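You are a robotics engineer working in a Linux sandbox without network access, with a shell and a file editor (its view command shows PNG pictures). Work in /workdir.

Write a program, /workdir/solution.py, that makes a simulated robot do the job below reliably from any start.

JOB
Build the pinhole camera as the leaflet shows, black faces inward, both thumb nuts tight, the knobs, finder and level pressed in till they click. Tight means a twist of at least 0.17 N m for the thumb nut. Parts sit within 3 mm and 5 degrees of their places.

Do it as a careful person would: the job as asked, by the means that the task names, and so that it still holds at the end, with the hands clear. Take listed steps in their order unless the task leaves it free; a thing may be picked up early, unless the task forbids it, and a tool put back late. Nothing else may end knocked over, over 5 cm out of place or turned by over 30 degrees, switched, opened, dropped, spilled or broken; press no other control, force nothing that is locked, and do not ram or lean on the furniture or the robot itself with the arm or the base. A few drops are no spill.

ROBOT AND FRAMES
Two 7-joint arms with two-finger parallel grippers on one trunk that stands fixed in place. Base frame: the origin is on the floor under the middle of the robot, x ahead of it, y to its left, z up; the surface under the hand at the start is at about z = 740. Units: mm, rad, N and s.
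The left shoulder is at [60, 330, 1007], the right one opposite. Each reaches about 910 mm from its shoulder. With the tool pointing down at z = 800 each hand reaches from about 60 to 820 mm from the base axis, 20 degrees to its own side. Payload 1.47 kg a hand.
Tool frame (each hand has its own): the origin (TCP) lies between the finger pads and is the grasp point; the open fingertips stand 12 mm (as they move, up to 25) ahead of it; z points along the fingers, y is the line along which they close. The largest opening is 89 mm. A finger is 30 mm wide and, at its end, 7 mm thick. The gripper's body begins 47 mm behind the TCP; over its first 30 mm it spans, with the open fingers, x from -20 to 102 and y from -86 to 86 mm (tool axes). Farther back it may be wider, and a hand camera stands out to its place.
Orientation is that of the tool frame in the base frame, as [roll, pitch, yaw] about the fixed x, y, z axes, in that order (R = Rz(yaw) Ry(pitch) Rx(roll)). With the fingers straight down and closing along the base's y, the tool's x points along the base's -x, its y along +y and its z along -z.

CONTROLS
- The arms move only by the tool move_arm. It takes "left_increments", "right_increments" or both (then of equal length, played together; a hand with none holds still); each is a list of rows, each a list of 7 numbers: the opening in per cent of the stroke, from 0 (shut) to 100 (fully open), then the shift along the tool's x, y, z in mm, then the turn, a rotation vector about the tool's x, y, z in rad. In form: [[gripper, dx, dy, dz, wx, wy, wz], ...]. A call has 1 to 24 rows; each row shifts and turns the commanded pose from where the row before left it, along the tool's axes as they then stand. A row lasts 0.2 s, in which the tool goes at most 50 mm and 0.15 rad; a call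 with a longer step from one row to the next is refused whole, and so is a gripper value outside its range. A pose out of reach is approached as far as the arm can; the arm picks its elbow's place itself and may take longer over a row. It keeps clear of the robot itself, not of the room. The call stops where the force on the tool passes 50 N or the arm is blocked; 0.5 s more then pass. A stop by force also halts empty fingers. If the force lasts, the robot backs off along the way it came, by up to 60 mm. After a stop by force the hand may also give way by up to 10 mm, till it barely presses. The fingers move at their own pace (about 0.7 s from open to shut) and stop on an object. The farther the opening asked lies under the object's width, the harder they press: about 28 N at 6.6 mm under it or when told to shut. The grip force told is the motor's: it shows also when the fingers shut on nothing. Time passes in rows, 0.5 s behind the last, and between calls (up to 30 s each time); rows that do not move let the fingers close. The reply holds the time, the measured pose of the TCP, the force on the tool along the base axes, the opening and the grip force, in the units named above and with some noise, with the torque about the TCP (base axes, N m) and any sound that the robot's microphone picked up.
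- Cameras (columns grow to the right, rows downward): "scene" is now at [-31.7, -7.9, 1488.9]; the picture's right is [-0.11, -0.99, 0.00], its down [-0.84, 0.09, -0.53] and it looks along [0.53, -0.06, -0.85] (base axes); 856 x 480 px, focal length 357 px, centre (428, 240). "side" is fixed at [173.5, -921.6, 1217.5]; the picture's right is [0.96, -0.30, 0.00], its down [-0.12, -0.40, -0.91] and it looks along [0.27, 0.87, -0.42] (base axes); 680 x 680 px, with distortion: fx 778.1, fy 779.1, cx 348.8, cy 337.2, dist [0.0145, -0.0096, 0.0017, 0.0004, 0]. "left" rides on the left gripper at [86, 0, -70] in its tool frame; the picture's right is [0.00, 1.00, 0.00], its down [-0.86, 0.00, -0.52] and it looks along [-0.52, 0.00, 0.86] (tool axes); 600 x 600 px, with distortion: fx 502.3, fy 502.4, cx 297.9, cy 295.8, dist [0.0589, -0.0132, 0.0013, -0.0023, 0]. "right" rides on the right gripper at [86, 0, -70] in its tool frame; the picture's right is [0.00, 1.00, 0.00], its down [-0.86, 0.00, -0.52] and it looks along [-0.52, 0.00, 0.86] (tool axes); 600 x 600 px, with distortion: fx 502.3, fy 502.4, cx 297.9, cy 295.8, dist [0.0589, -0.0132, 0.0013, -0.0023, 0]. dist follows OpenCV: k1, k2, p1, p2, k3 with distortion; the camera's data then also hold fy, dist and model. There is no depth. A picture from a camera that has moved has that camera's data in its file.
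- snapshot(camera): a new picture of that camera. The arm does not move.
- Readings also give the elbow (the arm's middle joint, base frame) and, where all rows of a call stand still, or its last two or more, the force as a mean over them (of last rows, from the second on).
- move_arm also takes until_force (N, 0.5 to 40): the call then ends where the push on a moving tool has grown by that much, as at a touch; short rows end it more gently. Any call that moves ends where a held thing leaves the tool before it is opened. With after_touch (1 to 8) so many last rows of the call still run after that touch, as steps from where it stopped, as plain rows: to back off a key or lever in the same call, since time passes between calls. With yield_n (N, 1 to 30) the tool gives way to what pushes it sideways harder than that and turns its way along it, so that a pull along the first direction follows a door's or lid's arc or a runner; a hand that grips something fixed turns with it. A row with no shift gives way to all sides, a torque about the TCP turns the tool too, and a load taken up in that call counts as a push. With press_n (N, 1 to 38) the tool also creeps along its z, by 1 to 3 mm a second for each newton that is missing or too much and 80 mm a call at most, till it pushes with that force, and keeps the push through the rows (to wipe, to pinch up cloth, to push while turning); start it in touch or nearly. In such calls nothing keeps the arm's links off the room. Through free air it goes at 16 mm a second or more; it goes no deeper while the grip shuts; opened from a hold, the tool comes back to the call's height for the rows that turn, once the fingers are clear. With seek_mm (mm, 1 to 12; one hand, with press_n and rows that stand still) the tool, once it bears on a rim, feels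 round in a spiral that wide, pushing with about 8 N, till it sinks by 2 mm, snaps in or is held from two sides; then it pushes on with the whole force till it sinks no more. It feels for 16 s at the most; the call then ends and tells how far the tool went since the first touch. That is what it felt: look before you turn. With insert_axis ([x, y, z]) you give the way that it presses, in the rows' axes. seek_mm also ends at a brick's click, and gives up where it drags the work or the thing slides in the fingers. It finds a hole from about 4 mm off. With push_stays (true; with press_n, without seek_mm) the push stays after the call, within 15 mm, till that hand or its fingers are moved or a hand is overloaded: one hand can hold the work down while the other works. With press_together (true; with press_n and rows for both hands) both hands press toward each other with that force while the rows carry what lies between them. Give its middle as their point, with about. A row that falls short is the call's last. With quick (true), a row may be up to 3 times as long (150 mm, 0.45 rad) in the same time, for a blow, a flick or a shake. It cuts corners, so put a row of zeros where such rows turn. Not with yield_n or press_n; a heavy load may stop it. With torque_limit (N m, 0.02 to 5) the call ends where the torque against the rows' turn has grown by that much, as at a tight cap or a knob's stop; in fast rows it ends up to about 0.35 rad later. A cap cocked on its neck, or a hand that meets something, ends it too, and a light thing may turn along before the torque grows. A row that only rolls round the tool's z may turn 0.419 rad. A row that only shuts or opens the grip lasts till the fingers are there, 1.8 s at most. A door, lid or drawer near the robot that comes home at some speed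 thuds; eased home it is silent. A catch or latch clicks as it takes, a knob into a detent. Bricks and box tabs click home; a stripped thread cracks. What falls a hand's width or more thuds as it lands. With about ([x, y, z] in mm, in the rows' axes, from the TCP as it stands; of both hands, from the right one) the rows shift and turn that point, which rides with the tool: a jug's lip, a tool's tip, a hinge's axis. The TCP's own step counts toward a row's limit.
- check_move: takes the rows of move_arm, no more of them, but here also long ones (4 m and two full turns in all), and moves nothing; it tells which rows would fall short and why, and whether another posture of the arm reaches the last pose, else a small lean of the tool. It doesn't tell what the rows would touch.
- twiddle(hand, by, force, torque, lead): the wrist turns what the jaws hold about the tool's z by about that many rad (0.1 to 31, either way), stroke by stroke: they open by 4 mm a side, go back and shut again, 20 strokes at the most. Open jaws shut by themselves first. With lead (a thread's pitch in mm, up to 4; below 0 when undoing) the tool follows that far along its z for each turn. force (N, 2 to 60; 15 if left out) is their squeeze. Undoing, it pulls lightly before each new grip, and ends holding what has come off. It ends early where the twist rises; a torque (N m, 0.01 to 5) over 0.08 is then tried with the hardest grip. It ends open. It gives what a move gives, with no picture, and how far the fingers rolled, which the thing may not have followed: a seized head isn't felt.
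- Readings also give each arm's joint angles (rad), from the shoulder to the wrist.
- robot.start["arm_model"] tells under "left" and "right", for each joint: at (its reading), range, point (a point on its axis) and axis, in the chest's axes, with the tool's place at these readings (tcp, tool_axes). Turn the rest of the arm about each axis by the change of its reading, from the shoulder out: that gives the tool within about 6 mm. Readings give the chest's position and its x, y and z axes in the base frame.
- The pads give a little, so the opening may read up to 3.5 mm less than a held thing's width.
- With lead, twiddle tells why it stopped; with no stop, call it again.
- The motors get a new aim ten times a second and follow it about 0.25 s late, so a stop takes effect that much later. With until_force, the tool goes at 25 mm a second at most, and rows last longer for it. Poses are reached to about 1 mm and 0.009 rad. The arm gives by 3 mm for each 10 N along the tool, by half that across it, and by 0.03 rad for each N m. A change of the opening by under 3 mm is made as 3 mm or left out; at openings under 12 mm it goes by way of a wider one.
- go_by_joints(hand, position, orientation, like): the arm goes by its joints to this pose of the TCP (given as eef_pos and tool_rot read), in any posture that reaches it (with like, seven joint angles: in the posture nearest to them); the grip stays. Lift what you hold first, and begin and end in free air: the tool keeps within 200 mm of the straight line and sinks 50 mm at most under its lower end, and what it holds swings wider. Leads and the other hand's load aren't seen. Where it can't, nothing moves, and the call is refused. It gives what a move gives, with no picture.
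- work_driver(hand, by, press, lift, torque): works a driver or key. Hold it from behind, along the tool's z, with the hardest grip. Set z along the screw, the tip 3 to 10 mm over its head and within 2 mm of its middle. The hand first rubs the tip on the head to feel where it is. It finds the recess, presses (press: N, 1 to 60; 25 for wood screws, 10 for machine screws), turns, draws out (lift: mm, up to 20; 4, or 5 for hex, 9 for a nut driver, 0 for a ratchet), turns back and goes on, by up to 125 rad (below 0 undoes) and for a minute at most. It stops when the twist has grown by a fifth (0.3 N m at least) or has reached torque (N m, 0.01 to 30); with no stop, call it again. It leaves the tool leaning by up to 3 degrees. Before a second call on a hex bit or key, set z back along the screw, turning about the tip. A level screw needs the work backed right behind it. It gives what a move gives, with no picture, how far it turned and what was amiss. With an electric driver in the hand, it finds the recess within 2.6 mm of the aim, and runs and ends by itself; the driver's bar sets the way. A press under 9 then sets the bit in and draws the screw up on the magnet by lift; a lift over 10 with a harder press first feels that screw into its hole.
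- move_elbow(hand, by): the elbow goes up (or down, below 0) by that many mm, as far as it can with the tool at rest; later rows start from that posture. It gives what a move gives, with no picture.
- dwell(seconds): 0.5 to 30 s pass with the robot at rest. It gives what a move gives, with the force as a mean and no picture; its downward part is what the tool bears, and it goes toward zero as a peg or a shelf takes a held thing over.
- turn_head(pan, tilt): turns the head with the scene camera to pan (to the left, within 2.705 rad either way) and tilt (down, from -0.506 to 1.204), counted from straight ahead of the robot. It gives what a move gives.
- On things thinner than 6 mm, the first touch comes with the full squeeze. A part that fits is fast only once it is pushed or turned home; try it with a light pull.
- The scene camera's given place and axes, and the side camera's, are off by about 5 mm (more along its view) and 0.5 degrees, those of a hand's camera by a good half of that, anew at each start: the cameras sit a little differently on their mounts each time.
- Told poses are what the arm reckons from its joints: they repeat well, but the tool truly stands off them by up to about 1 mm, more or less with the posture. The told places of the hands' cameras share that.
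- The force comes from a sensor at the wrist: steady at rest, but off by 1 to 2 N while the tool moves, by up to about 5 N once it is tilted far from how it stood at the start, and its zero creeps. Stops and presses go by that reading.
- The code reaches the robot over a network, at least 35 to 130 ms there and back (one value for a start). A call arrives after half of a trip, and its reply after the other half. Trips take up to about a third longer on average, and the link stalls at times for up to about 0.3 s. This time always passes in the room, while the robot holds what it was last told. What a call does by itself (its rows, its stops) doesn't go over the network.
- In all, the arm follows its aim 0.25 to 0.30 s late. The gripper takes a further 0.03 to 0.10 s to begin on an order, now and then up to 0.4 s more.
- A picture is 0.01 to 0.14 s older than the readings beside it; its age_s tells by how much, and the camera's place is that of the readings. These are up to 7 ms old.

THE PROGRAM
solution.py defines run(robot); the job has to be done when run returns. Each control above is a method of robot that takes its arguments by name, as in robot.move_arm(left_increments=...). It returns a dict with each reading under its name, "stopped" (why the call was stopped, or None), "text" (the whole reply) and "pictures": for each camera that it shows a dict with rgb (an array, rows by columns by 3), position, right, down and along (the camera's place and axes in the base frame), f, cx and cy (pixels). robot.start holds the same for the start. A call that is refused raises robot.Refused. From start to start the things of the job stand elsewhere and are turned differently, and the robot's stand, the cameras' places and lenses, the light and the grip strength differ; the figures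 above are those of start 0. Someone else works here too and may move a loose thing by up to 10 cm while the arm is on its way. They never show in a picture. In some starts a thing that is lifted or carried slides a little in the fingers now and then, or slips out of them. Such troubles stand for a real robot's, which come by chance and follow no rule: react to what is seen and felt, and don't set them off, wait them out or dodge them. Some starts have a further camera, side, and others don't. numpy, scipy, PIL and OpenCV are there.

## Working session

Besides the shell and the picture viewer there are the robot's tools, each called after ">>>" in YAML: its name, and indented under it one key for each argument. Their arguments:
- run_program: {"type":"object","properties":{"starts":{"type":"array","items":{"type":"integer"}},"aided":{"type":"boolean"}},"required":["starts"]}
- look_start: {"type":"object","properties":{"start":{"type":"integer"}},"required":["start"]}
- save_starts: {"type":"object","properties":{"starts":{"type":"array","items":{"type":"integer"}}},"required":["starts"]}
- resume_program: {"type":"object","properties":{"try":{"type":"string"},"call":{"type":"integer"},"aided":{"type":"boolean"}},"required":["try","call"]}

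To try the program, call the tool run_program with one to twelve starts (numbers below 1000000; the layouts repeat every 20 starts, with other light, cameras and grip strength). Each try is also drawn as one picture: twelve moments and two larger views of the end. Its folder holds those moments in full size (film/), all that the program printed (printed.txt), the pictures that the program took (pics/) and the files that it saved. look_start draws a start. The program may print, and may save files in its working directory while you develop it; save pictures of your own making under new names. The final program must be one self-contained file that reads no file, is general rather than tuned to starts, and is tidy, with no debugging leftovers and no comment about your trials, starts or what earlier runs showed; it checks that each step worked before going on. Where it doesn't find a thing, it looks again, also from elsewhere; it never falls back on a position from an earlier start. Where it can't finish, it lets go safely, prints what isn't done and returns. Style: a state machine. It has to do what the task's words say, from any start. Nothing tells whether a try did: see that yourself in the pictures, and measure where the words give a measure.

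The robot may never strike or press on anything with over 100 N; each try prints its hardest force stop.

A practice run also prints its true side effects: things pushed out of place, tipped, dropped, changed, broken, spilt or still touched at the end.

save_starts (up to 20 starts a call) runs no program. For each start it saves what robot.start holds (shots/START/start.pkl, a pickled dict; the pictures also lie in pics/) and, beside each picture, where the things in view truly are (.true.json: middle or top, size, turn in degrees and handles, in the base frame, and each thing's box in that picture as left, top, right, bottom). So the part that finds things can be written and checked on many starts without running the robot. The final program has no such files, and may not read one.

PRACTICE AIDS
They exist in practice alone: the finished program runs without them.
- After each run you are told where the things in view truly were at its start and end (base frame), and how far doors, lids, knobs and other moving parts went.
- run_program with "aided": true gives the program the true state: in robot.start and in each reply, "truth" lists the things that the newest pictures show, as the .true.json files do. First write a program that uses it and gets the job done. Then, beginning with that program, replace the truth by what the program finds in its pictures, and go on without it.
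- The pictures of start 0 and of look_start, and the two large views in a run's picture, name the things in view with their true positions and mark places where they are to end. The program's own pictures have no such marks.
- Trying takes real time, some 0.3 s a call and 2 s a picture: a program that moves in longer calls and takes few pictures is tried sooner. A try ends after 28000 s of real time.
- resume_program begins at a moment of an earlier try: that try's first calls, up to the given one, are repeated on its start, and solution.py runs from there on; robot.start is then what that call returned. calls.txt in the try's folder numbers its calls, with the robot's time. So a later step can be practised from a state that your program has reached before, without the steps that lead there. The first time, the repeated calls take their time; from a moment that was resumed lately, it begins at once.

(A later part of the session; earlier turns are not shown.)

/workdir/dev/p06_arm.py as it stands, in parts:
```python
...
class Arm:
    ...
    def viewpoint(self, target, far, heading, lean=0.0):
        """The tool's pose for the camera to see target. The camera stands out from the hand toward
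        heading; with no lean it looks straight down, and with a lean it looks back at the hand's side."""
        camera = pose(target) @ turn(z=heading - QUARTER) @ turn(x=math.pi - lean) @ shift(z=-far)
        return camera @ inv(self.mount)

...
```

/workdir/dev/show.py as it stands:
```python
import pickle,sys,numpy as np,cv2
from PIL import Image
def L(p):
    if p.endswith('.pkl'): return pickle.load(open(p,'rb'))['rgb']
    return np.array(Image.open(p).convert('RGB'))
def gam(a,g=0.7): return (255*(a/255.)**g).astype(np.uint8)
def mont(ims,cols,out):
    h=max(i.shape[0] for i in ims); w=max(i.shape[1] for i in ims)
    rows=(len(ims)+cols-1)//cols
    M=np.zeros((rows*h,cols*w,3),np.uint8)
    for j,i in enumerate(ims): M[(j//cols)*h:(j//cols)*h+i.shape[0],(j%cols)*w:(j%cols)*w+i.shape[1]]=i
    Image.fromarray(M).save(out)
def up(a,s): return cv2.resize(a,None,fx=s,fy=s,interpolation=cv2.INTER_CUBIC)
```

>>> run_program:
  starts: [20,21,22,23,24,25,26,27,28,29,30,31]
  aided: true

```text
start 20: the program ran to its end; ended at 62 s after 44 calls; force stops 0; side effects: none; picture: runs/011_start20/film.png
truly, at the start (base frame, mm): camera base middle [430.0, -100.0, 790.0], turned -90.0 degrees; end block middle [330.0, -160.0, 775.0], turned 109.0 degrees; light baffle middle [441.0, 316.0, 778.0], turned -13.0 degrees; film roller middle [356.0, -448.0, 790.0], turned -91.0 degrees; end block middle [587.0, -79.0, 775.0], turned 77.0 degrees; light baffle middle [424.0, 238.0, 778.0], turned -13.0 degrees; film roller middle [355.0, -508.0, 790.0], turned -91.0 degrees; film roll middle [256.0, 193.0, 772.0], turned -66.0 degrees; empty spool middle [399.0, 130.0, 794.0], turned -103.0 degrees; front panel middle [509.0, 254.0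, 779.0], turned -103.0 degrees; window panel middle [582.0, 237.0, 779.0], turned -103.0 degrees; pinhole plate middle [476.0, 113.0, 778.0], turned -103.0 degrees; sliding shutter middle [549.0, 96.0, 792.0], turned -103.0 degrees; top plate middle [499.0, -416.0, 772.0], turned -91.0 degrees; thumb nut middle [501.0, 12.0, 747.0], turned -26.0 degrees; thumb nut middle [351.0, -80.0, 747.0], turned 151.0 degrees
truly, at the end (base frame, mm): camera base middle [430.0, -100.0, 790.0], turned -90.0 degrees; end block middle [330.0, -160.0, 775.0], turned 109.0 degrees; light baffle middle [441.0, 316.0, 778.0], turned -13.0 degrees; film roller middle [356.0, -448.0, 790.0], turned -91.0 degrees; end block middle [587.0, -79.0, 775.0], turned 77.0 degrees; light baffle middle [424.0, 238.0, 778.0], turned -13.0 degrees; film roller middle [355.0, -508.0, 790.0], turned -91.0 degrees; film roll middle [256.0, 193.0, 772.0], turned -66.0 degrees; empty spool middle [399.0, 130.0, 794.0], turned -103.0 degrees; front panel middle [509.0, 254.0, 779.0], turned -103.0 degrees; window panel middle [582.0, 237.0, 779.0], turned -103.0 degrees; pinhole plate middle [476.0, 113.0, 778.0], turned -103.0 degrees; sliding shutter middle [549.0, 96.0, 792.0], turned -103.0 degrees; top plate middle [499.0, -416.0, 772.0], turned -91.0 degrees; thumb nut middle [501.0, 12.0, 747.0], turned -26.0 degrees; thumb nut middle [351.0, -80.0, 747.0], turned 151.0 degrees

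start 21: the program ran to its end; ended at 63 s after 43 calls; force stops 0; side effects: none; picture: runs/011_start21/film.png
truly, at the start (base frame, mm): camera base middle [464.0, 74.0, 790.0], turned 88.0 degrees; end block middle [281.0, 109.0, 775.0], turned 99.0 degrees; light baffle middle [438.0, 445.0, 778.0], turned -2.0 degrees; film roller middle [380.0, -210.0, 790.0], turned -90.0 degrees; end block middle [278.0, -223.0, 775.0], turned 6.0 degrees; light baffle middle [435.0, 365.0, 778.0], turned -2.0 degrees; film roller middle [380.0, -270.0, 790.0], turned -90.0 degrees; film roll middle [351.0, 39.0, 772.0], turned -140.0 degrees; empty spool middle [431.0, 255.0, 794.0], turned -92.0 degrees; front panel middle [303.0, 314.0, 749.0], turned 96.0 degrees; window panel middle [591.0, 395.0, 779.0], turned -92.0 degrees; pinhole plate middle [511.0, 252.0, 778.0], turned -92.0 degrees; sliding shutter middle [585.0, 250.0, 792.0], turned -92.0 degrees; top plate middle [522.0, -175.0, 772.0], turned -90.0 degrees; thumb nut middle [481.0, -316.0, 747.0], turned 118.0 degrees; thumb nut middle [261.0, -130.0, 747.0], turned -52.0 degrees
truly, at the end (base frame, mm): camera base middle [464.0, 74.0, 790.0], turned 88.0 degrees; end block middle [281.0, 109.0, 775.0], turned 99.0 degrees; light baffle middle [438.0, 445.0, 778.0], turned -2.0 degrees; film roller middle [380.0, -210.0, 790.0], turned -90.0 degrees; end block middle [278.0, -223.0, 775.0], turned 6.0 degrees; light baffle middle [435.0, 365.0, 778.0], turned -2.0 degrees; film roller middle [380.0, -270.0, 790.0], turned -90.0 degrees; film roll middle [351.0, 39.0, 772.0], turned -140.0 degrees; empty spool middle [431.0, 255.0, 794.0], turned -92.0 degrees; front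 panel middle [303.0, 314.0, 749.0], turned 96.0 degrees; window panel middle [591.0, 395.0, 779.0], turned -92.0 degrees; pinhole plate middle [511.0, 252.0, 778.0], turned -92.0 degrees; sliding shutter middle [585.0, 250.0, 792.0], turned -92.0 degrees; top plate middle [522.0, -175.0, 772.0], turned -90.0 degrees; thumb nut middle [481.0, -316.0, 747.0], turned 118.0 degrees; thumb nut middle [261.0, -130.0, 747.0], turned -52.0 degrees

start 22: the program ran to its end; ended at 62 s after 43 calls; force stops 0; side effects: none; picture: runs/011_start22/film.png
truly, at the start (base frame, mm): camera base middle [437.0, 84.0, 790.0], turned -153.0 degrees; end block middle [725.0, -74.0, 775.0], turned 167.0 degrees; light baffle middle [550.0, 519.0, 778.0], turned -1.0 degrees; film roller middle [497.0, -214.0, 790.0], turned -86.0 degrees; end block middle [635.0, 226.0, 775.0], turned 54.0 degrees; light baffle middle [549.0, 439.0, 778.0], turned -1.0 degrees; film roller middle [502.0, -274.0, 790.0], turned -86.0 degrees; film roll middle [521.0, 221.0, 772.0], turned 90.0 degrees; empty spool middle [548.0, 329.0, 794.0], turned -91.0 degrees; front panel middle [428.0, 539.0, 749.0], turned 69.0 degrees; window panel middle [705.0, 472.0, 779.0], turned -91.0 degrees; pinhole plate middle [627.0, 328.0, 778.0], turned -91.0 degrees; sliding shutter middle [702.0, 327.0, 792.0], turned -91.0 degrees; top plate middle [636.0, -168.0, 772.0], turned -86.0 degrees; thumb nut middle [362.0, -168.0, 747.0], turned -101.0 degrees; thumb nut middle [345.0, -49.0, 747.0], turned -77.0 degrees
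truly, at the end (base frame, mm): camera base middle [437.0, 84.0, 790.0], turned -153.0 degrees; end block middle [725.0, -74.0, 775.0], turned 167.0 degrees; light baffle middle [550.0, 519.0, 778.0], turned -1.0 degrees; film roller middle [497.0, -214.0, 790.0], turned -86.0 degrees; end block middle [635.0, 226.0, 775.0], turned 54.0 degrees; light baffle middle [549.0, 439.0, 778.0], turned -1.0 degrees; film roller middle [502.0, -274.0, 790.0], turned -86.0 degrees; film roll middle [521.0, 221.0, 772.0], turned 90.0 degrees; empty spool middle [548.0, 329.0, 794.0], turned -91.0 degrees; front panel middle [428.0, 539.0, 749.0], turned 69.0 degrees; window panel middle [705.0, 472.0, 779.0], turned -91.0 degrees; pinhole plate middle [627.0, 328.0, 778.0], turned -91.0 degrees; sliding shutter middle [702.0, 327.0, 792.0], turned -91.0 degrees; top plate middle [636.0, -168.0, 772.0], turned -86.0 degrees; thumb nut middle [362.0, -168.0, 747.0], turned -101.0 degrees; thumb nut middle [345.0, -49.0, 747.0], turned -77.0 degrees

start 23: the program ran to its end; ended at 62 s after 44 calls; force stops 0; side effects: none; picture: runs/011_start23/film.png
truly, at the start (base frame, mm): camera base middle [493.0, -31.0, 790.0], turned -133.0 degrees; end block middle [740.0, 126.0, 775.0], turned -1.0 degrees; light baffle middle [480.0, 385.0, 778.0], turned 0.0 degrees; film roller middle [480.0, -310.0, 790.0], turned -90.0 degrees; end block middle [335.0, -179.0, 775.0], turned -2.0 degrees; light baffle middle [480.0, 305.0, 778.0], turned 0.0 degrees; film roller middle [480.0, -370.0, 790.0], turned -90.0 degrees; film roll middle [677.0, 47.0, 772.0], turned 128.0 degrees; empty spool middle [480.0, 195.0, 794.0], turned -90.0 degrees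; front panel middle [623.0, 470.0, 775.0], turned 19.0 degrees; window panel middle [635.0, 340.0, 779.0], turned -90.0 degrees; pinhole plate middle [559.0, 195.0, 778.0], turned -90.0 degrees; sliding shutter middle [634.0, 195.0, 792.0], turned -90.0 degrees; top plate middle [622.0, -275.0, 772.0], turned -90.0 degrees; thumb nut middle [597.0, 102.0, 747.0], turned -139.0 degrees; thumb nut middle [404.0, -191.0, 747.0], turned 102.0 degrees
truly, at the end (base frame, mm): camera base middle [493.0, -31.0, 790.0], turned -133.0 degrees; end block middle [740.0, 126.0, 775.0], turned -1.0 degrees; light baffle middle [480.0, 385.0, 778.0], turned 0.0 degrees; film roller middle [480.0, -310.0, 790.0], turned -90.0 degrees; end block middle [335.0, -179.0, 775.0], turned -2.0 degrees; light baffle middle [480.0, 305.0, 778.0], turned 0.0 degrees; film roller middle [480.0, -370.0, 790.0], turned -90.0 degrees; film roll middle [677.0, 47.0, 772.0], turned 128.0 degrees; empty spool middle [480.0, 195.0, 794.0], turned -90.0 degrees; front panel middle [623.0, 470.0, 775.0], turned 19.0 degrees; window panel middle [635.0, 340.0, 779.0], turned -90.0 degrees; pinhole plate middle [559.0, 195.0, 778.0], turned -90.0 degrees; sliding shutter middle [634.0, 195.0, 792.0], turned -90.0 degrees; top plate middle [622.0, -275.0, 772.0], turned -90.0 degrees; thumb nut middle [597.0, 102.0, 747.0], turned -139.0 degrees; thumb nut middle [404.0, -191.0, 747.0], turned 102.0 degrees

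start 24: the program ran to its end; ended at 60 s after 41 calls; force stops 0; side effects: none; picture: runs/011_start24/film.png
truly, at the start (base frame, mm): camera base middle [526.0, -84.0, 790.0], turned 1.0 degrees; end block middle [705.0, -301.0, 775.0], turned -114.0 degrees; light baffle middle [430.0, 335.0, 778.0], turned 0.0 degrees; film roller middle [430.0, -360.0, 790.0], turned -90.0 degrees; end block middle [288.0, -37.0, 775.0], turned -173.0 degrees; light baffle middle [430.0, 255.0, 778.0], turned 0.0 degrees; film roller middle [430.0, -420.0, 790.0], turned -90.0 degrees; film roll middle [327.0, 126.0, 772.0], turned -88.0 degrees; empty spool middle [430.0, 145.0, 794.0], turned -90.0 degrees; front panel middle [676.0, 169.0, 749.0], turned -89.0 degrees; window panel middle [585.0, 290.0, 779.0], turned -90.0 degrees; pinhole plate middle [509.0, 145.0, 778.0], turned -90.0 degrees; sliding shutter middle [584.0, 145.0, 792.0], turned -90.0 degrees; top plate middle [572.0, -325.0, 772.0], turned -90.0 degrees; thumb nut middle [373.0, -83.0, 747.0], turned 119.0 degrees; thumb nut middle [390.0, -297.0, 751.0], turned -75.0 degrees
truly, at the end (base frame, mm): camera base middle [526.0, -84.0, 790.0], turned 1.0 degrees; end block middle [705.0, -301.0, 775.0], turned -114.0 degrees; light baffle middle [430.0, 335.0, 778.0], turned 0.0 degrees; film roller middle [430.0, -360.0, 790.0], turned -90.0 degrees; end block middle [288.0, -37.0, 775.0], turned -173.0 degrees; light baffle middle [430.0, 255.0, 778.0], turned 0.0 degrees; film roller middle [430.0, -420.0, 790.0], turned -90.0 degrees; film roll middle [327.0, 126.0, 772.0], turned -88.0 degrees; empty spool middle [430.0, 145.0, 794.0], turned -90.0 degrees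; front panel middle [676.0, 169.0, 749.0], turned -89.0 degrees; window panel middle [585.0, 290.0, 779.0], turned -90.0 degrees; pinhole plate middle [509.0, 145.0, 778.0], turned -90.0 degrees; sliding shutter middle [584.0, 145.0, 792.0], turned -90.0 degrees; top plate middle [572.0, -325.0, 772.0], turned -90.0 degrees; thumb nut middle [373.0, -83.0, 747.0], turned 119.0 degrees; thumb nut middle [390.0, -297.0, 751.0], turned -75.0 degrees

start 25: the program ran to its end; ended at 64 s after 43 calls; force stops 0; side effects: none; picture: runs/011_start25/film.png
truly, at the start (base frame, mm): camera base middle [426.0, 107.0, 790.0], turned -100.0 degrees; end block middle [597.0, 249.0, 775.0], turned 34.0 degrees; light baffle middle [292.0, 460.0, 778.0], turned 7.0 degrees; film roller middle [455.0, -175.0, 790.0], turned -89.0 degrees; end block middle [534.0, 119.0, 775.0], turned -97.0 degrees; light baffle middle [301.0, 381.0, 778.0], turned 7.0 degrees; film roller middle [457.0, -235.0, 790.0], turned -89.0 degrees; film roll middle [612.0, 73.0, 772.0], turned 7.0 degrees; empty spool middle [314.0, 272.0, 794.0], turned -83.0 degrees; front panel middle [377.0, 425.0, 779.0], turned -83.0 degrees; window panel middle [451.0, 434.0, 779.0], turned -83.0 degrees; pinhole plate middle [393.0, 281.0, 778.0], turned -83.0 degrees; sliding shutter middle [467.0, 290.0, 792.0], turned -83.0 degrees; top plate middle [597.0, -136.0, 772.0], turned -89.0 degrees; thumb nut middle [297.0, -149.0, 747.0], turned -148.0 degrees; thumb nut middle [319.0, -319.0, 747.0], turned 85.0 degrees
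truly, at the end (base frame, mm): camera base middle [426.0, 107.0, 790.0], turned -100.0 degrees; end block middle [597.0, 249.0, 775.0], turned 34.0 degrees; light baffle middle [292.0, 460.0, 778.0], turned 7.0 degrees; film roller middle [455.0, -175.0, 790.0], turned -89.0 degrees; end block middle [534.0, 119.0, 775.0], turned -97.0 degrees; light baffle middle [301.0, 381.0, 778.0], turned 7.0 degrees; film roller middle [457.0, -235.0, 790.0], turned -89.0 degrees; film roll middle [612.0, 73.0, 772.0], turned 7.0 degrees; empty spool middle [314.0, 272.0, 794.0], turned -83.0 degrees; front panel middle [377.0, 425.0, 779.0], turned -83.0 degrees; window panel middle [451.0, 434.0, 779.0], turned -83.0 degrees; pinhole plate middle [393.0, 281.0, 778.0], turned -83.0 degrees; sliding shutter middle [467.0, 290.0, 792.0], turned -83.0 degrees; top plate middle [597.0, -136.0, 772.0], turned -89.0 degrees; thumb nut middle [297.0, -149.0, 747.0], turned -148.0 degrees; thumb nut middle [319.0, -319.0, 747.0], turned 85.0 degrees

start 26: the program ran to its end; ended at 64 s after 44 calls; force stops 0; side effects: none; picture: runs/011_start26/film.png
truly, at the start (base frame, mm): camera base middle [272.0, -122.0, 790.0], turned 80.0 degrees; end block middle [398.0, -72.0, 775.0], turned 63.0 degrees; light baffle middle [279.0, 323.0, 778.0], turned 12.0 degrees; film roller middle [378.0, -322.0, 790.0], turned -89.0 degrees; end block middle [585.0, 35.0, 775.0], turned -112.0 degrees; light baffle middle [295.0, 244.0, 778.0], turned 12.0 degrees; film roller middle [379.0, -382.0, 790.0], turned -89.0 degrees; film roll middle [272.0, -252.0, 772.0], turned -81.0 degrees; empty spool middle [317.0, 136.0, 794.0], turned -78.0 degrees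; front panel middle [356.0, 513.0, 749.0], turned -18.0 degrees; window panel middle [440.0, 310.0, 779.0], turned -78.0 degrees; pinhole plate middle [395.0, 152.0, 778.0], turned -78.0 degrees; sliding shutter middle [468.0, 167.0, 792.0], turned -78.0 degrees; top plate middle [520.0, -285.0, 772.0], turned -89.0 degrees; thumb nut middle [583.0, -249.0, 747.0], turned 170.0 degrees; thumb nut middle [299.0, -341.0, 747.0], turned -57.0 degrees
truly, at the end (base frame, mm): camera base middle [272.0, -122.0, 790.0], turned 80.0 degrees; end block middle [398.0, -72.0, 775.0], turned 63.0 degrees; light baffle middle [279.0, 323.0, 778.0], turned 12.0 degrees; film roller middle [378.0, -322.0, 790.0], turned -89.0 degrees; end block middle [585.0, 35.0, 775.0], turned -112.0 degrees; light baffle middle [295.0, 244.0, 778.0], turned 12.0 degrees; film roller middle [379.0, -382.0, 790.0], turned -89.0 degrees; film roll middle [272.0, -252.0, 772.0], turned -81.0 degrees; empty spool middle [317.0, 136.0, 794.0], turned -78.0 degrees; front panel middle [356.0, 513.0, 749.0], turned -18.0 degrees; window panel middle [440.0, 310.0, 779.0], turned -78.0 degrees; pinhole plate middle [395.0, 152.0, 778.0], turned -78.0 degrees; sliding shutter middle [468.0, 167.0, 792.0], turned -78.0 degrees; top plate middle [520.0, -285.0, 772.0], turned -89.0 degrees; thumb nut middle [583.0, -249.0, 747.0], turned 170.0 degrees; thumb nut middle [299.0, -341.0, 747.0], turned -57.0 degrees

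start 27: the program ran to its end; ended at 63 s after 41 calls; force stops 0; side effects: none; picture: runs/011_start27/film.png
truly, at the start (base frame, mm): camera base middle [450.0, 171.0, 790.0], turned 2.0 degrees; end block middle [440.0, 14.0, 775.0], turned 150.0 degrees; light baffle middle [397.0, 501.0, 778.0], turned 4.0 degrees; film roller middle [430.0, -210.0, 790.0], turned -90.0 degrees; end block middle [340.0, -167.0, 775.0], turned 106.0 degrees; light baffle middle [403.0, 422.0, 778.0], turned 4.0 degrees; film roller middle [430.0, -270.0, 790.0], turned -90.0 degrees; film roll middle [639.0, 284.0, 772.0], turned 142.0 degrees; empty spool middle [411.0, 312.0, 794.0], turned -86.0 degrees; front panel middle [342.0, 338.0, 749.0], turned -84.0 degrees; window panel middle [555.0, 468.0, 779.0], turned -86.0 degrees; pinhole plate middle [490.0, 318.0, 778.0], turned -86.0 degrees; sliding shutter middle [564.0, 323.0, 792.0], turned -86.0 degrees; top plate middle [572.0, -175.0, 772.0], turned -90.0 degrees; thumb nut middle [674.0, 89.0, 747.0], turned 130.0 degrees; thumb nut middle [653.0, -8.0, 747.0], turned 81.0 degrees
truly, at the end (base frame, mm): camera base middle [450.0, 171.0, 790.0], turned 2.0 degrees; end block middle [440.0, 14.0, 775.0], turned 150.0 degrees; light baffle middle [397.0, 501.0, 778.0], turned 4.0 degrees; film roller middle [430.0, -210.0, 790.0], turned -90.0 degrees; end block middle [340.0, -167.0, 775.0], turned 106.0 degrees; light baffle middle [403.0, 422.0, 778.0], turned 4.0 degrees; film roller middle [430.0, -270.0, 790.0], turned -90.0 degrees; film roll middle [639.0, 284.0, 772.0], turned 142.0 degrees; empty spool middle [411.0, 312.0, 794.0], turned -86.0 degrees; front panel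 middle [342.0, 338.0, 749.0], turned -84.0 degrees; window panel middle [555.0, 468.0, 779.0], turned -86.0 degrees; pinhole plate middle [490.0, 318.0, 778.0], turned -86.0 degrees; sliding shutter middle [564.0, 323.0, 792.0], turned -86.0 degrees; top plate middle [572.0, -175.0, 772.0], turned -90.0 degrees; thumb nut middle [674.0, 89.0, 747.0], turned 130.0 degrees; thumb nut middle [653.0, -8.0, 747.0], turned 81.0 degrees

start 28: the program ran to its end; ended at 61 s after 44 calls; force stops 0; side effects: none; picture: runs/011_start28/film.png
truly, at the start (base frame, mm): camera base middle [362.0, -24.0, 790.0], turned 0.0 degrees; end block middle [590.0, 74.0, 775.0], turned -21.0 degrees; light baffle middle [340.0, 449.0, 778.0], turned -19.0 degrees; film roller middle [380.0, -260.0, 790.0], turned -90.0 degrees; end block middle [401.0, 101.0, 775.0], turned 142.0 degrees; light baffle middle [314.0, 373.0, 778.0], turned -19.0 degrees; film roller middle [380.0, -320.0, 790.0], turned -90.0 degrees; film roll middle [527.0, -45.0, 772.0], turned 151.0 degrees; empty spool middle [279.0, 269.0, 794.0], turned -109.0 degrees; front panel middle [644.0, 417.0, 749.0], turned 115.0 degrees; window panel middle [472.0, 357.0, 779.0], turned -109.0 degrees; pinhole plate middle [354.0, 244.0, 778.0], turned -109.0 degrees; sliding shutter middle [424.0, 220.0, 792.0], turned -109.0 degrees; top plate middle [522.0, -225.0, 772.0], turned -90.0 degrees; thumb nut middle [514.0, 45.0, 747.0], turned 15.0 degrees; thumb nut middle [248.0, -166.0, 747.0], turned -150.0 degrees
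truly, at the end (base frame, mm): camera base middle [362.0, -24.0, 790.0], turned 0.0 degrees; end block middle [590.0, 74.0, 775.0], turned -21.0 degrees; light baffle middle [340.0, 449.0, 778.0], turned -19.0 degrees; film roller middle [380.0, -260.0, 790.0], turned -90.0 degrees; end block middle [401.0, 101.0, 775.0], turned 142.0 degrees; light baffle middle [314.0, 373.0, 778.0], turned -19.0 degrees; film roller middle [380.0, -320.0, 790.0], turned -90.0 degrees; film roll middle [527.0, -45.0, 772.0], turned 151.0 degrees; empty spool middle [279.0, 269.0, 794.0], turned -109.0 degrees; front panel middle [644.0, 417.0, 749.0], turned 115.0 degrees; window panel middle [472.0, 357.0, 779.0], turned -109.0 degrees; pinhole plate middle [354.0, 244.0, 778.0], turned -109.0 degrees; sliding shutter middle [424.0, 220.0, 792.0], turned -109.0 degrees; top plate middle [522.0, -225.0, 772.0], turned -90.0 degrees; thumb nut middle [514.0, 45.0, 747.0], turned 15.0 degrees; thumb nut middle [248.0, -166.0, 747.0], turned -150.0 degrees

start 29: the program ran to its end; ended at 61 s after 41 calls; force stops 0; side effects: none; picture: runs/011_start29/film.png
truly, at the start (base frame, mm): camera base middle [541.0, -52.0, 790.0], turned 81.0 degrees; end block middle [669.0, -234.0, 775.0], turned -142.0 degrees; light baffle middle [337.0, 308.0, 778.0], turned 6.0 degrees; film roller middle [430.0, -410.0, 790.0], turned -90.0 degrees; end block middle [399.0, -59.0, 775.0], turned 61.0 degrees; light baffle middle [346.0, 228.0, 778.0], turned 6.0 degrees; film roller middle [430.0, -470.0, 790.0], turned -90.0 degrees; film roll middle [684.0, -130.0, 772.0], turned -33.0 degrees; empty spool middle [358.0, 119.0, 794.0], turned -84.0 degrees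; front panel middle [626.0, 216.0, 749.0], turned 75.0 degrees; window panel middle [496.0, 280.0, 779.0], turned -84.0 degrees; pinhole plate middle [437.0, 127.0, 778.0], turned -84.0 degrees; sliding shutter middle [511.0, 135.0, 792.0], turned -84.0 degrees; top plate middle [572.0, -375.0, 772.0], turned -90.0 degrees; thumb nut middle [414.0, -234.0, 747.0], turned 38.0 degrees; thumb nut middle [465.0, -345.0, 765.0], turned -105.0 degrees
truly, at the end (base frame, mm): camera base middle [541.0, -52.0, 790.0], turned 81.0 degrees; end block middle [669.0, -234.0, 775.0], turned -142.0 degrees; light baffle middle [337.0, 308.0, 778.0], turned 6.0 degrees; film roller middle [430.0, -410.0, 790.0], turned -90.0 degrees; end block middle [399.0, -59.0, 775.0], turned 61.0 degrees; light baffle middle [346.0, 228.0, 778.0], turned 6.0 degrees; film roller middle [430.0, -470.0, 790.0], turned -90.0 degrees; film roll middle [684.0, -130.0, 772.0], turned -33.0 degrees; empty spool middle [358.0, 119.0, 794.0], turned -84.0 degrees; front panel middle [626.0, 216.0, 749.0], turned 75.0 degrees; window panel middle [496.0, 280.0, 779.0], turned -84.0 degrees; pinhole plate middle [437.0, 127.0, 778.0], turned -84.0 degrees; sliding shutter middle [511.0, 135.0, 792.0], turned -84.0 degrees; top plate middle [572.0, -375.0, 772.0], turned -90.0 degrees; thumb nut middle [414.0, -234.0, 747.0], turned 38.0 degrees; thumb nut middle [465.0, -345.0, 765.0], turned -105.0 degrees

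start 30: the program ran to its end; ended at 60 s after 43 calls; force stops 0; side effects: none; picture: runs/011_start30/film.png
truly, at the start (base frame, mm): camera base middle [461.0, 34.0, 790.0], turned -75.0 degrees; end block middle [637.0, 39.0, 775.0], turned 178.0 degrees; light baffle middle [461.0, 456.0, 778.0], turned 4.0 degrees; film roller middle [487.0, -285.0, 790.0], turned -87.0 degrees; end block middle [638.0, 159.0, 775.0], turned 164.0 degrees; light baffle middle [466.0, 377.0, 778.0], turned 4.0 degrees; film roller middle [490.0, -345.0, 790.0], turned -87.0 degrees; film roll middle [356.0, 215.0, 772.0], turned -109.0 degrees; empty spool middle [473.0, 267.0, 794.0], turned -86.0 degrees; front panel middle [348.0, 321.0, 775.0], turned -119.0 degrees; window panel middle [619.0, 421.0, 779.0], turned -86.0 degrees; pinhole plate middle [552.0, 272.0, 778.0], turned -86.0 degrees; sliding shutter middle [626.0, 276.0, 792.0], turned -86.0 degrees; top plate middle [627.0, -243.0, 772.0], turned -87.0 degrees; thumb nut middle [294.0, -123.0, 747.0], turned 126.0 degrees; thumb nut middle [554.0, -198.0, 765.0], turned 4.0 degrees
truly, at the end (base frame, mm): camera base middle [461.0, 34.0, 790.0], turned -75.0 degrees; end block middle [637.0, 39.0, 775.0], turned 178.0 degrees; light baffle middle [461.0, 456.0, 778.0], turned 4.0 degrees; film roller middle [487.0, -285.0, 790.0], turned -87.0 degrees; end block middle [638.0, 159.0, 775.0], turned 164.0 degrees; light baffle middle [466.0, 377.0, 778.0], turned 4.0 degrees; film roller middle [490.0, -345.0, 790.0], turned -87.0 degrees; film roll middle [356.0, 215.0, 772.0], turned -109.0 degrees; empty spool middle [473.0, 267.0, 794.0], turned -86.0 degrees; front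 panel middle [348.0, 321.0, 775.0], turned -119.0 degrees; window panel middle [619.0, 421.0, 779.0], turned -86.0 degrees; pinhole plate middle [552.0, 272.0, 778.0], turned -86.0 degrees; sliding shutter middle [626.0, 276.0, 792.0], turned -86.0 degrees; top plate middle [627.0, -243.0, 772.0], turned -87.0 degrees; thumb nut middle [294.0, -123.0, 747.0], turned 126.0 degrees; thumb nut middle [554.0, -198.0, 765.0], turned 4.0 degrees

start 31: the program ran to its end; ended at 61 s after 43 calls; force stops 0; side effects: none; picture: runs/011_start31/film.png
truly, at the start (base frame, mm): camera base middle [454.0, 29.0, 790.0], turned 165.0 degrees; end block middle [641.0, 112.0, 775.0], turned 75.0 degrees; light baffle middle [498.0, 450.0, 778.0], turned 6.0 degrees; film roller middle [429.0, -265.0, 790.0], turned -93.0 degrees; end block middle [714.0, -167.0, 775.0], turned -42.0 degrees; light baffle middle [506.0, 370.0, 778.0], turned 6.0 degrees; film roller middle [426.0, -325.0, 790.0], turned -93.0 degrees; film roll middle [634.0, -23.0, 772.0], turned 46.0 degrees; empty spool middle [518.0, 261.0, 794.0], turned -84.0 degrees; front panel middle [374.0, 192.0, 749.0], turned -114.0 degrees; window panel middle [657.0, 422.0, 779.0], turned -84.0 degrees; pinhole plate middle [597.0, 270.0, 778.0], turned -84.0 degrees; sliding shutter middle [671.0, 278.0, 792.0], turned -84.0 degrees; top plate middle [572.0, -237.0, 772.0], turned -93.0 degrees; thumb nut middle [386.0, -233.0, 747.0], turned -118.0 degrees; thumb nut middle [491.0, -329.0, 765.0], turned 95.0 degrees
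truly, at the end (base frame, mm): camera base middle [454.0, 29.0, 790.0], turned 165.0 degrees; end block middle [641.0, 112.0, 775.0], turned 75.0 degrees; light baffle middle [498.0, 450.0, 778.0], turned 6.0 degrees; film roller middle [429.0, -265.0, 790.0], turned -93.0 degrees; end block middle [714.0, -167.0, 775.0], turned -42.0 degrees; light baffle middle [506.0, 370.0, 778.0], turned 6.0 degrees; film roller middle [426.0, -325.0, 790.0], turned -93.0 degrees; film roll middle [634.0, -23.0, 772.0], turned 46.0 degrees; empty spool middle [518.0, 261.0, 794.0], turned -84.0 degrees; front panel middle [374.0, 192.0, 749.0], turned -114.0 degrees; window panel middle [657.0, 422.0, 779.0], turned -84.0 degrees; pinhole plate middle [597.0, 270.0, 778.0], turned -84.0 degrees; sliding shutter middle [671.0, 278.0, 792.0], turned -84.0 degrees; top plate middle [572.0, -237.0, 772.0], turned -93.0 degrees; thumb nut middle [386.0, -233.0, 747.0], turned -118.0 degrees; thumb nut middle [491.0, -329.0, 765.0], turned 95.0 degrees
```

>>> run_program:
  starts: [32,33,34,35,36,37,38,39]
  aided: true

```text
start 32: the program ran to its end; ended at 65 s after 44 calls; force stops 0; side effects: none; picture: runs/012_start32/film.png
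truly, at the start (base frame, mm): camera base middle [483.0, -54.0, 790.0], turned -161.0 degrees; end block middle [638.0, -66.0, 775.0], turned 162.0 degrees; light baffle middle [471.0, 410.0, 778.0], turned 7.0 degrees; film roller middle [480.0, -310.0, 790.0], turned -90.0 degrees; end block middle [420.0, 68.0, 775.0], turned -152.0 degrees; light baffle middle [482.0, 331.0, 778.0], turned 7.0 degrees; film roller middle [480.0, -370.0, 790.0], turned -90.0 degrees; film roll middle [349.0, 146.0, 772.0], turned 88.0 degrees; empty spool middle [496.0, 222.0, 794.0], turned -83.0 degrees; front panel middle [567.0, 82.0, 749.0], turned 152.0 degrees; window panel middle [631.0, 386.0, 779.0], turned -83.0 degrees; pinhole plate middle [575.0, 232.0, 778.0], turned -83.0 degrees; sliding shutter middle [649.0, 242.0, 792.0], turned -83.0 degrees; top plate middle [622.0, -275.0, 772.0], turned -90.0 degrees; thumb nut middle [529.0, -373.0, 765.0], turned -12.0 degrees; thumb nut middle [688.0, -6.0, 747.0], turned 79.0 degrees
truly, at the end (base frame, mm): camera base middle [483.0, -54.0, 790.0], turned -161.0 degrees; end block middle [638.0, -66.0, 775.0], turned 162.0 degrees; light baffle middle [471.0, 410.0, 778.0], turned 7.0 degrees; film roller middle [480.0, -310.0, 790.0], turned -90.0 degrees; end block middle [420.0, 68.0, 775.0], turned -152.0 degrees; light baffle middle [482.0, 331.0, 778.0], turned 7.0 degrees; film roller middle [480.0, -370.0, 790.0], turned -90.0 degrees; film roll middle [349.0, 146.0, 772.0], turned 88.0 degrees; empty spool middle [496.0, 222.0, 794.0], turned -83.0 degrees; front panel middle [567.0, 82.0, 749.0], turned 152.0 degrees; window panel middle [631.0, 386.0, 779.0], turned -83.0 degrees; pinhole plate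 middle [575.0, 232.0, 778.0], turned -83.0 degrees; sliding shutter middle [649.0, 242.0, 792.0], turned -83.0 degrees; top plate middle [622.0, -275.0, 772.0], turned -90.0 degrees; thumb nut middle [529.0, -373.0, 765.0], turned -12.0 degrees; thumb nut middle [688.0, -6.0, 747.0], turned 79.0 degrees

start 33: the program ran to its end; ended at 64 s after 44 calls; force stops 0; side effects: none; picture: runs/012_start33/film.png
truly, at the start (base frame, mm): camera base middle [493.0, -57.0, 790.0], turned -91.0 degrees; end block middle [341.0, -60.0, 775.0], turned 174.0 degrees; light baffle middle [451.0, 383.0, 778.0], turned -4.0 degrees; film roller middle [432.0, -355.0, 790.0], turned -86.0 degrees; end block middle [655.0, 76.0, 775.0], turned 143.0 degrees; light baffle middle [445.0, 303.0, 778.0], turned -4.0 degrees; film roller middle [437.0, -415.0, 790.0], turned -86.0 degrees; film roll middle [371.0, 281.0, 772.0], turned 132.0 degrees; empty spool middle [438.0, 194.0, 794.0], turned -94.0 degrees; front panel middle [353.0, 428.0, 749.0], turned -87.0 degrees; window panel middle [603.0, 327.0, 779.0], turned -94.0 degrees; pinhole plate middle [517.0, 188.0, 778.0], turned -94.0 degrees; sliding shutter middle [591.0, 183.0, 792.0], turned -94.0 degrees; top plate middle [571.0, -310.0, 772.0], turned -86.0 degrees; thumb nut middle [372.0, -477.0, 747.0], turned 28.0 degrees; thumb nut middle [590.0, -125.0, 747.0], turned 134.0 degrees
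truly, at the end (base frame, mm): camera base middle [493.0, -57.0, 790.0], turned -91.0 degrees; end block middle [341.0, -60.0, 775.0], turned 174.0 degrees; light baffle middle [451.0, 383.0, 778.0], turned -4.0 degrees; film roller middle [432.0, -355.0, 790.0], turned -86.0 degrees; end block middle [655.0, 76.0, 775.0], turned 143.0 degrees; light baffle middle [445.0, 303.0, 778.0], turned -4.0 degrees; film roller middle [437.0, -415.0, 790.0], turned -86.0 degrees; film roll middle [371.0, 281.0, 772.0], turned 132.0 degrees; empty spool middle [438.0, 194.0, 794.0], turned -94.0 degrees; front panel middle [353.0, 428.0, 749.0], turned -87.0 degrees; window panel middle [603.0, 327.0, 779.0], turned -94.0 degrees; pinhole plate middle [517.0, 188.0, 778.0], turned -94.0 degrees; sliding shutter middle [591.0, 183.0, 792.0], turned -94.0 degrees; top plate middle [571.0, -310.0, 772.0], turned -86.0 degrees; thumb nut middle [372.0, -477.0, 747.0], turned 28.0 degrees; thumb nut middle [590.0, -125.0, 747.0], turned 134.0 degrees

start 34: the program ran to its end; ended at 62 s after 41 calls; force stops 0; side effects: none; picture: runs/012_start34/film.png
truly, at the start (base frame, mm): camera base middle [286.0, -178.0, 790.0], turned -97.0 degrees; end block middle [380.0, 12.0, 775.0], turned 98.0 degrees; light baffle middle [363.0, 361.0, 778.0], turned -1.0 degrees; film roller middle [385.0, -360.0, 790.0], turned -90.0 degrees; end block middle [615.0, 54.0, 775.0], turned 45.0 degrees; light baffle middle [361.0, 281.0, 778.0], turned -1.0 degrees; film roller middle [386.0, -420.0, 790.0], turned -90.0 degrees; film roll middle [276.0, 223.0, 772.0], turned -74.0 degrees; empty spool middle [359.0, 171.0, 794.0], turned -91.0 degrees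; front panel middle [601.0, 226.0, 775.0], turned -114.0 degrees; window panel middle [517.0, 312.0, 779.0], turned -91.0 degrees; pinhole plate middle [438.0, 169.0, 778.0], turned -91.0 degrees; sliding shutter middle [512.0, 167.0, 792.0], turned -91.0 degrees; top plate middle [527.0, -325.0, 772.0], turned -90.0 degrees; thumb nut middle [389.0, -107.0, 747.0], turned 146.0 degrees; thumb nut middle [324.0, -497.0, 747.0], turned 54.0 degrees
truly, at the end (base frame, mm): camera base middle [286.0, -178.0, 790.0], turned -97.0 degrees; end block middle [380.0, 12.0, 775.0], turned 98.0 degrees; light baffle middle [363.0, 361.0, 778.0], turned -1.0 degrees; film roller middle [385.0, -360.0, 790.0], turned -90.0 degrees; end block middle [615.0, 54.0, 775.0], turned 45.0 degrees; light baffle middle [361.0, 281.0, 778.0], turned -1.0 degrees; film roller middle [386.0, -420.0, 790.0], turned -90.0 degrees; film roll middle [276.0, 223.0, 772.0], turned -74.0 degrees; empty spool middle [359.0, 171.0, 794.0], turned -91.0 degrees; front panel middle [601.0, 226.0, 775.0], turned -114.0 degrees; window panel middle [517.0, 312.0, 779.0], turned -91.0 degrees; pinhole plate middle [438.0, 169.0, 778.0], turned -91.0 degrees; sliding shutter middle [512.0, 167.0, 792.0], turned -91.0 degrees; top plate middle [527.0, -325.0, 772.0], turned -90.0 degrees; thumb nut middle [389.0, -107.0, 747.0], turned 146.0 degrees; thumb nut middle [324.0, -497.0, 747.0], turned 54.0 degrees

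start 35: the program ran to its end; ended at 61 s after 44 calls; force stops 0; side effects: none; picture: runs/012_start35/film.png
truly, at the start (base frame, mm): camera base middle [506.0, -62.0, 790.0], turned 103.0 degrees; end block middle [381.0, -125.0, 775.0], turned 83.0 degrees; light baffle middle [414.0, 342.0, 778.0], turned 1.0 degrees; film roller middle [430.0, -360.0, 790.0], turned -90.0 degrees; end block middle [319.0, -30.0, 775.0], turned 172.0 degrees; light baffle middle [415.0, 262.0, 778.0], turned 1.0 degrees; film roller middle [430.0, -420.0, 790.0], turned -90.0 degrees; film roll middle [608.0, -28.0, 772.0], turned -130.0 degrees; empty spool middle [418.0, 152.0, 794.0], turned -89.0 degrees; front panel middle [770.0, 213.0, 749.0], turned -95.0 degrees; window panel middle [570.0, 300.0, 779.0], turned -89.0 degrees; pinhole plate middle [497.0, 154.0, 778.0], turned -89.0 degrees; sliding shutter middle [572.0, 155.0, 792.0], turned -89.0 degrees; top plate middle [572.0, -325.0, 772.0], turned -90.0 degrees; thumb nut middle [635.0, -111.0, 747.0], turned -122.0 degrees; thumb nut middle [368.0, -370.0, 747.0], turned -31.0 degrees
truly, at the end (base frame, mm): camera base middle [506.0, -62.0, 790.0], turned 103.0 degrees; end block middle [381.0, -125.0, 775.0], turned 83.0 degrees; light baffle middle [414.0, 342.0, 778.0], turned 1.0 degrees; film roller middle [430.0, -360.0, 790.0], turned -90.0 degrees; end block middle [319.0, -30.0, 775.0], turned 172.0 degrees; light baffle middle [415.0, 262.0, 778.0], turned 1.0 degrees; film roller middle [430.0, -420.0, 790.0], turned -90.0 degrees; film roll middle [608.0, -28.0, 772.0], turned -130.0 degrees; empty spool middle [418.0, 152.0, 794.0], turned -89.0 degrees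; front panel middle [770.0, 213.0, 749.0], turned -95.0 degrees; window panel middle [570.0, 300.0, 779.0], turned -89.0 degrees; pinhole plate middle [497.0, 154.0, 778.0], turned -89.0 degrees; sliding shutter middle [572.0, 155.0, 792.0], turned -89.0 degrees; top plate middle [572.0, -325.0, 772.0], turned -90.0 degrees; thumb nut middle [635.0, -111.0, 747.0], turned -122.0 degrees; thumb nut middle [368.0, -370.0, 747.0], turned -31.0 degrees

start 36: the program ran to its end; ended at 61 s after 42 calls; force stops 0; side effects: none; picture: runs/012_start36/film.png
truly, at the start (base frame, mm): camera base middle [527.0, -121.0, 790.0], turned -100.0 degrees; end block middle [732.0, 171.0, 775.0], turned 102.0 degrees; light baffle middle [451.0, 337.0, 778.0], turned -7.0 degrees; film roller middle [480.0, -410.0, 790.0], turned -90.0 degrees; end block middle [752.0, -393.0, 775.0], turned -123.0 degrees; light baffle middle [441.0, 258.0, 778.0], turned -7.0 degrees; film roller middle [480.0, -470.0, 790.0], turned -90.0 degrees; film roll middle [471.0, 28.0, 772.0], turned 36.0 degrees; empty spool middle [428.0, 148.0, 794.0], turned -97.0 degrees; front panel middle [630.0, 45.0, 775.0], turned -179.0 degrees; window panel middle [599.0, 274.0, 779.0], turned -97.0 degrees; pinhole plate middle [507.0, 139.0, 778.0], turned -97.0 degrees; sliding shutter middle [581.0, 130.0, 792.0], turned -97.0 degrees; top plate middle [622.0, -375.0, 772.0], turned -90.0 degrees; thumb nut middle [403.0, -301.0, 747.0], turned 36.0 degrees; thumb nut middle [351.0, -170.0, 747.0], turned 97.0 degrees
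truly, at the end (base frame, mm): camera base middle [527.0, -121.0, 790.0], turned -100.0 degrees; end block middle [732.0, 171.0, 775.0], turned 102.0 degrees; light baffle middle [451.0, 337.0, 778.0], turned -7.0 degrees; film roller middle [480.0, -410.0, 790.0], turned -90.0 degrees; end block middle [752.0, -393.0, 775.0], turned -123.0 degrees; light baffle middle [441.0, 258.0, 778.0], turned -7.0 degrees; film roller middle [480.0, -470.0, 790.0], turned -90.0 degrees; film roll middle [471.0, 28.0, 772.0], turned 36.0 degrees; empty spool middle [428.0, 148.0, 794.0], turned -97.0 degrees; front panel middle [630.0, 45.0, 775.0], turned -179.0 degrees; window panel middle [599.0, 274.0, 779.0], turned -97.0 degrees; pinhole plate middle [507.0, 139.0, 778.0], turned -97.0 degrees; sliding shutter middle [581.0, 130.0, 792.0], turned -97.0 degrees; top plate middle [622.0, -375.0, 772.0], turned -90.0 degrees; thumb nut middle [403.0, -301.0, 747.0], turned 36.0 degrees; thumb nut middle [351.0, -170.0, 747.0], turned 97.0 degrees

start 37: the program ran to its end; ended at 62 s after 44 calls; force stops 0; side effects: none; picture: runs/012_start37/film.png
truly, at the start (base frame, mm): camera base middle [333.0, -130.0, 790.0], turned 18.0 degrees; end block middle [274.0, 163.0, 775.0], turned -33.0 degrees; light baffle middle [412.0, 297.0, 778.0], turned 14.0 degrees; film roller middle [391.0, -450.0, 790.0], turned -89.0 degrees; end block middle [554.0, -130.0, 775.0], turned 126.0 degrees; light baffle middle [431.0, 220.0, 778.0], turned 14.0 degrees; film roller middle [391.0, -510.0, 790.0], turned -89.0 degrees; film roll middle [500.0, 10.0, 772.0], turned 31.0 degrees; empty spool middle [458.0, 113.0, 794.0], turned -76.0 degrees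; front panel middle [302.0, 21.0, 749.0], turned -71.0 degrees; window panel middle [574.0, 291.0, 779.0], turned -76.0 degrees; pinhole plate middle [535.0, 132.0, 778.0], turned -76.0 degrees; sliding shutter middle [607.0, 150.0, 792.0], turned -76.0 degrees; top plate middle [532.0, -414.0, 772.0], turned -89.0 degrees; thumb nut middle [437.0, 25.0, 747.0], turned -121.0 degrees; thumb nut middle [345.0, -427.0, 747.0], turned 1.0 degrees
truly, at the end (base frame, mm): camera base middle [333.0, -130.0, 790.0], turned 18.0 degrees; end block middle [274.0, 163.0, 775.0], turned -33.0 degrees; light baffle middle [412.0, 297.0, 778.0], turned 14.0 degrees; film roller middle [391.0, -450.0, 790.0], turned -89.0 degrees; end block middle [554.0, -130.0, 775.0], turned 126.0 degrees; light baffle middle [431.0, 220.0, 778.0], turned 14.0 degrees; film roller middle [391.0, -510.0, 790.0], turned -89.0 degrees; film roll middle [500.0, 10.0, 772.0], turned 31.0 degrees; empty spool middle [458.0, 113.0, 794.0], turned -76.0 degrees; front panel middle [302.0, 21.0, 749.0], turned -71.0 degrees; window panel middle [574.0, 291.0, 779.0], turned -76.0 degrees; pinhole plate middle [535.0, 132.0, 778.0], turned -76.0 degrees; sliding shutter middle [607.0, 150.0, 792.0], turned -76.0 degrees; top plate middle [532.0, -414.0, 772.0], turned -89.0 degrees; thumb nut middle [437.0, 25.0, 747.0], turned -121.0 degrees; thumb nut middle [345.0, -427.0, 747.0], turned 1.0 degrees

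start 38: the program ran to its end; ended at 61 s after 44 calls; force stops 0; side effects: none; picture: runs/012_start38/film.png
truly, at the start (base frame, mm): camera base middle [476.0, -67.0, 790.0], turned 10.0 degrees; end block middle [729.0, -317.0, 775.0], turned 2.0 degrees; light baffle middle [493.0, 284.0, 778.0], turned 2.0 degrees; film roller middle [442.0, -317.0, 790.0], turned -96.0 degrees; end block middle [649.0, -125.0, 775.0], turned -90.0 degrees; light baffle middle [496.0, 204.0, 778.0], turned 2.0 degrees; film roller middle [436.0, -377.0, 790.0], turned -96.0 degrees; film roll middle [349.0, -110.0, 772.0], turned -167.0 degrees; empty spool middle [501.0, 94.0, 794.0], turned -88.0 degrees; front panel middle [515.0, 385.0, 775.0], turned 10.0 degrees; window panel middle [650.0, 245.0, 779.0], turned -88.0 degrees; pinhole plate middle [580.0, 97.0, 778.0], turned -88.0 degrees; sliding shutter middle [654.0, 100.0, 792.0], turned -88.0 degrees; top plate middle [587.0, -297.0, 772.0], turned -96.0 degrees; thumb nut middle [652.0, -186.0, 747.0], turned 72.0 degrees; thumb nut middle [610.0, 12.0, 747.0], turned 156.0 degrees
truly, at the end (base frame, mm): camera base middle [476.0, -67.0, 790.0], turned 10.0 degrees; end block middle [729.0, -317.0, 775.0], turned 2.0 degrees; light baffle middle [493.0, 284.0, 778.0], turned 2.0 degrees; film roller middle [442.0, -317.0, 790.0], turned -96.0 degrees; end block middle [649.0, -125.0, 775.0], turned -90.0 degrees; light baffle middle [496.0, 204.0, 778.0], turned 2.0 degrees; film roller middle [436.0, -377.0, 790.0], turned -96.0 degrees; film roll middle [349.0, -110.0, 772.0], turned -167.0 degrees; empty spool middle [501.0, 94.0, 794.0], turned -88.0 degrees; front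 panel middle [515.0, 385.0, 775.0], turned 10.0 degrees; window panel middle [650.0, 245.0, 779.0], turned -88.0 degrees; pinhole plate middle [580.0, 97.0, 778.0], turned -88.0 degrees; sliding shutter middle [654.0, 100.0, 792.0], turned -88.0 degrees; top plate middle [587.0, -297.0, 772.0], turned -96.0 degrees; thumb nut middle [652.0, -186.0, 747.0], turned 72.0 degrees; thumb nut middle [610.0, 12.0, 747.0], turned 156.0 degrees

start 39: the program ran to its end; ended at 61 s after 43 calls; force stops 0; side effects: none; picture: runs/012_start39/film.png
truly, at the start (base frame, mm): camera base middle [470.0, 20.0, 790.0], turned -1.0 degrees; end block middle [364.0, 221.0, 775.0], turned -114.0 degrees; light baffle middle [454.0, 477.0, 778.0], turned 1.0 degrees; film roller middle [430.0, -260.0, 790.0], turned -90.0 degrees; end block middle [324.0, -131.0, 775.0], turned -139.0 degrees; light baffle middle [455.0, 397.0, 778.0], turned 1.0 degrees; film roller middle [430.0, -320.0, 790.0], turned -90.0 degrees; film roll middle [336.0, 388.0, 772.0], turned 150.0 degrees; empty spool middle [457.0, 287.0, 794.0], turned -89.0 degrees; front panel middle [534.0, 433.0, 779.0], turned -89.0 degrees; window panel middle [609.0, 434.0, 779.0], turned -89.0 degrees; pinhole plate middle [536.0, 288.0, 778.0], turned -89.0 degrees; sliding shutter middle [610.0, 289.0, 792.0], turned -89.0 degrees; top plate middle [572.0, -225.0, 772.0], turned -90.0 degrees; thumb nut middle [347.0, 37.0, 747.0], turned -91.0 degrees; thumb nut middle [548.0, -349.0, 765.0], turned 92.0 degrees
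truly, at the end (base frame, mm): camera base middle [470.0, 20.0, 790.0], turned -1.0 degrees; end block middle [364.0, 221.0, 775.0], turned -114.0 degrees; light baffle middle [454.0, 477.0, 778.0], turned 1.0 degrees; film roller middle [430.0, -260.0, 790.0], turned -90.0 degrees; end block middle [324.0, -131.0, 775.0], turned -139.0 degrees; light baffle middle [455.0, 397.0, 778.0], turned 1.0 degrees; film roller middle [430.0, -320.0, 790.0], turned -90.0 degrees; film roll middle [336.0, 388.0, 772.0], turned 150.0 degrees; empty spool middle [457.0, 287.0, 794.0], turned -89.0 degrees; front panel middle [534.0, 433.0, 779.0], turned -89.0 degrees; window panel middle [609.0, 434.0, 779.0], turned -89.0 degrees; pinhole plate middle [536.0, 288.0, 778.0], turned -89.0 degrees; sliding shutter middle [610.0, 289.0, 792.0], turned -89.0 degrees; top plate middle [572.0, -225.0, 772.0], turned -90.0 degrees; thumb nut middle [347.0, 37.0, 747.0], turned -91.0 degrees; thumb nut middle [548.0, -349.0, 765.0], turned 92.0 degrees
```

```bash
cd /workdir/dev
grep -h -v " True " ../runs/01[12]_start*/log.txt | sort | uniq -c; python -c "
from show import *
import glob
ims=[]
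for i in range(20,28):
    d=glob.glob(f'../runs/01[12]_start{i}/')[0]
    ims+=[cv2.resize(L(d+f'{n}.pkl'),(240,240),interpolation=cv2.INTER_AREA) for n in('left_s0','left_s1','right_s1','right_s0')]
mont(ims,8,'../v/a.png')"
```

```text
      1 c0 no route
      4 c2 no route
```

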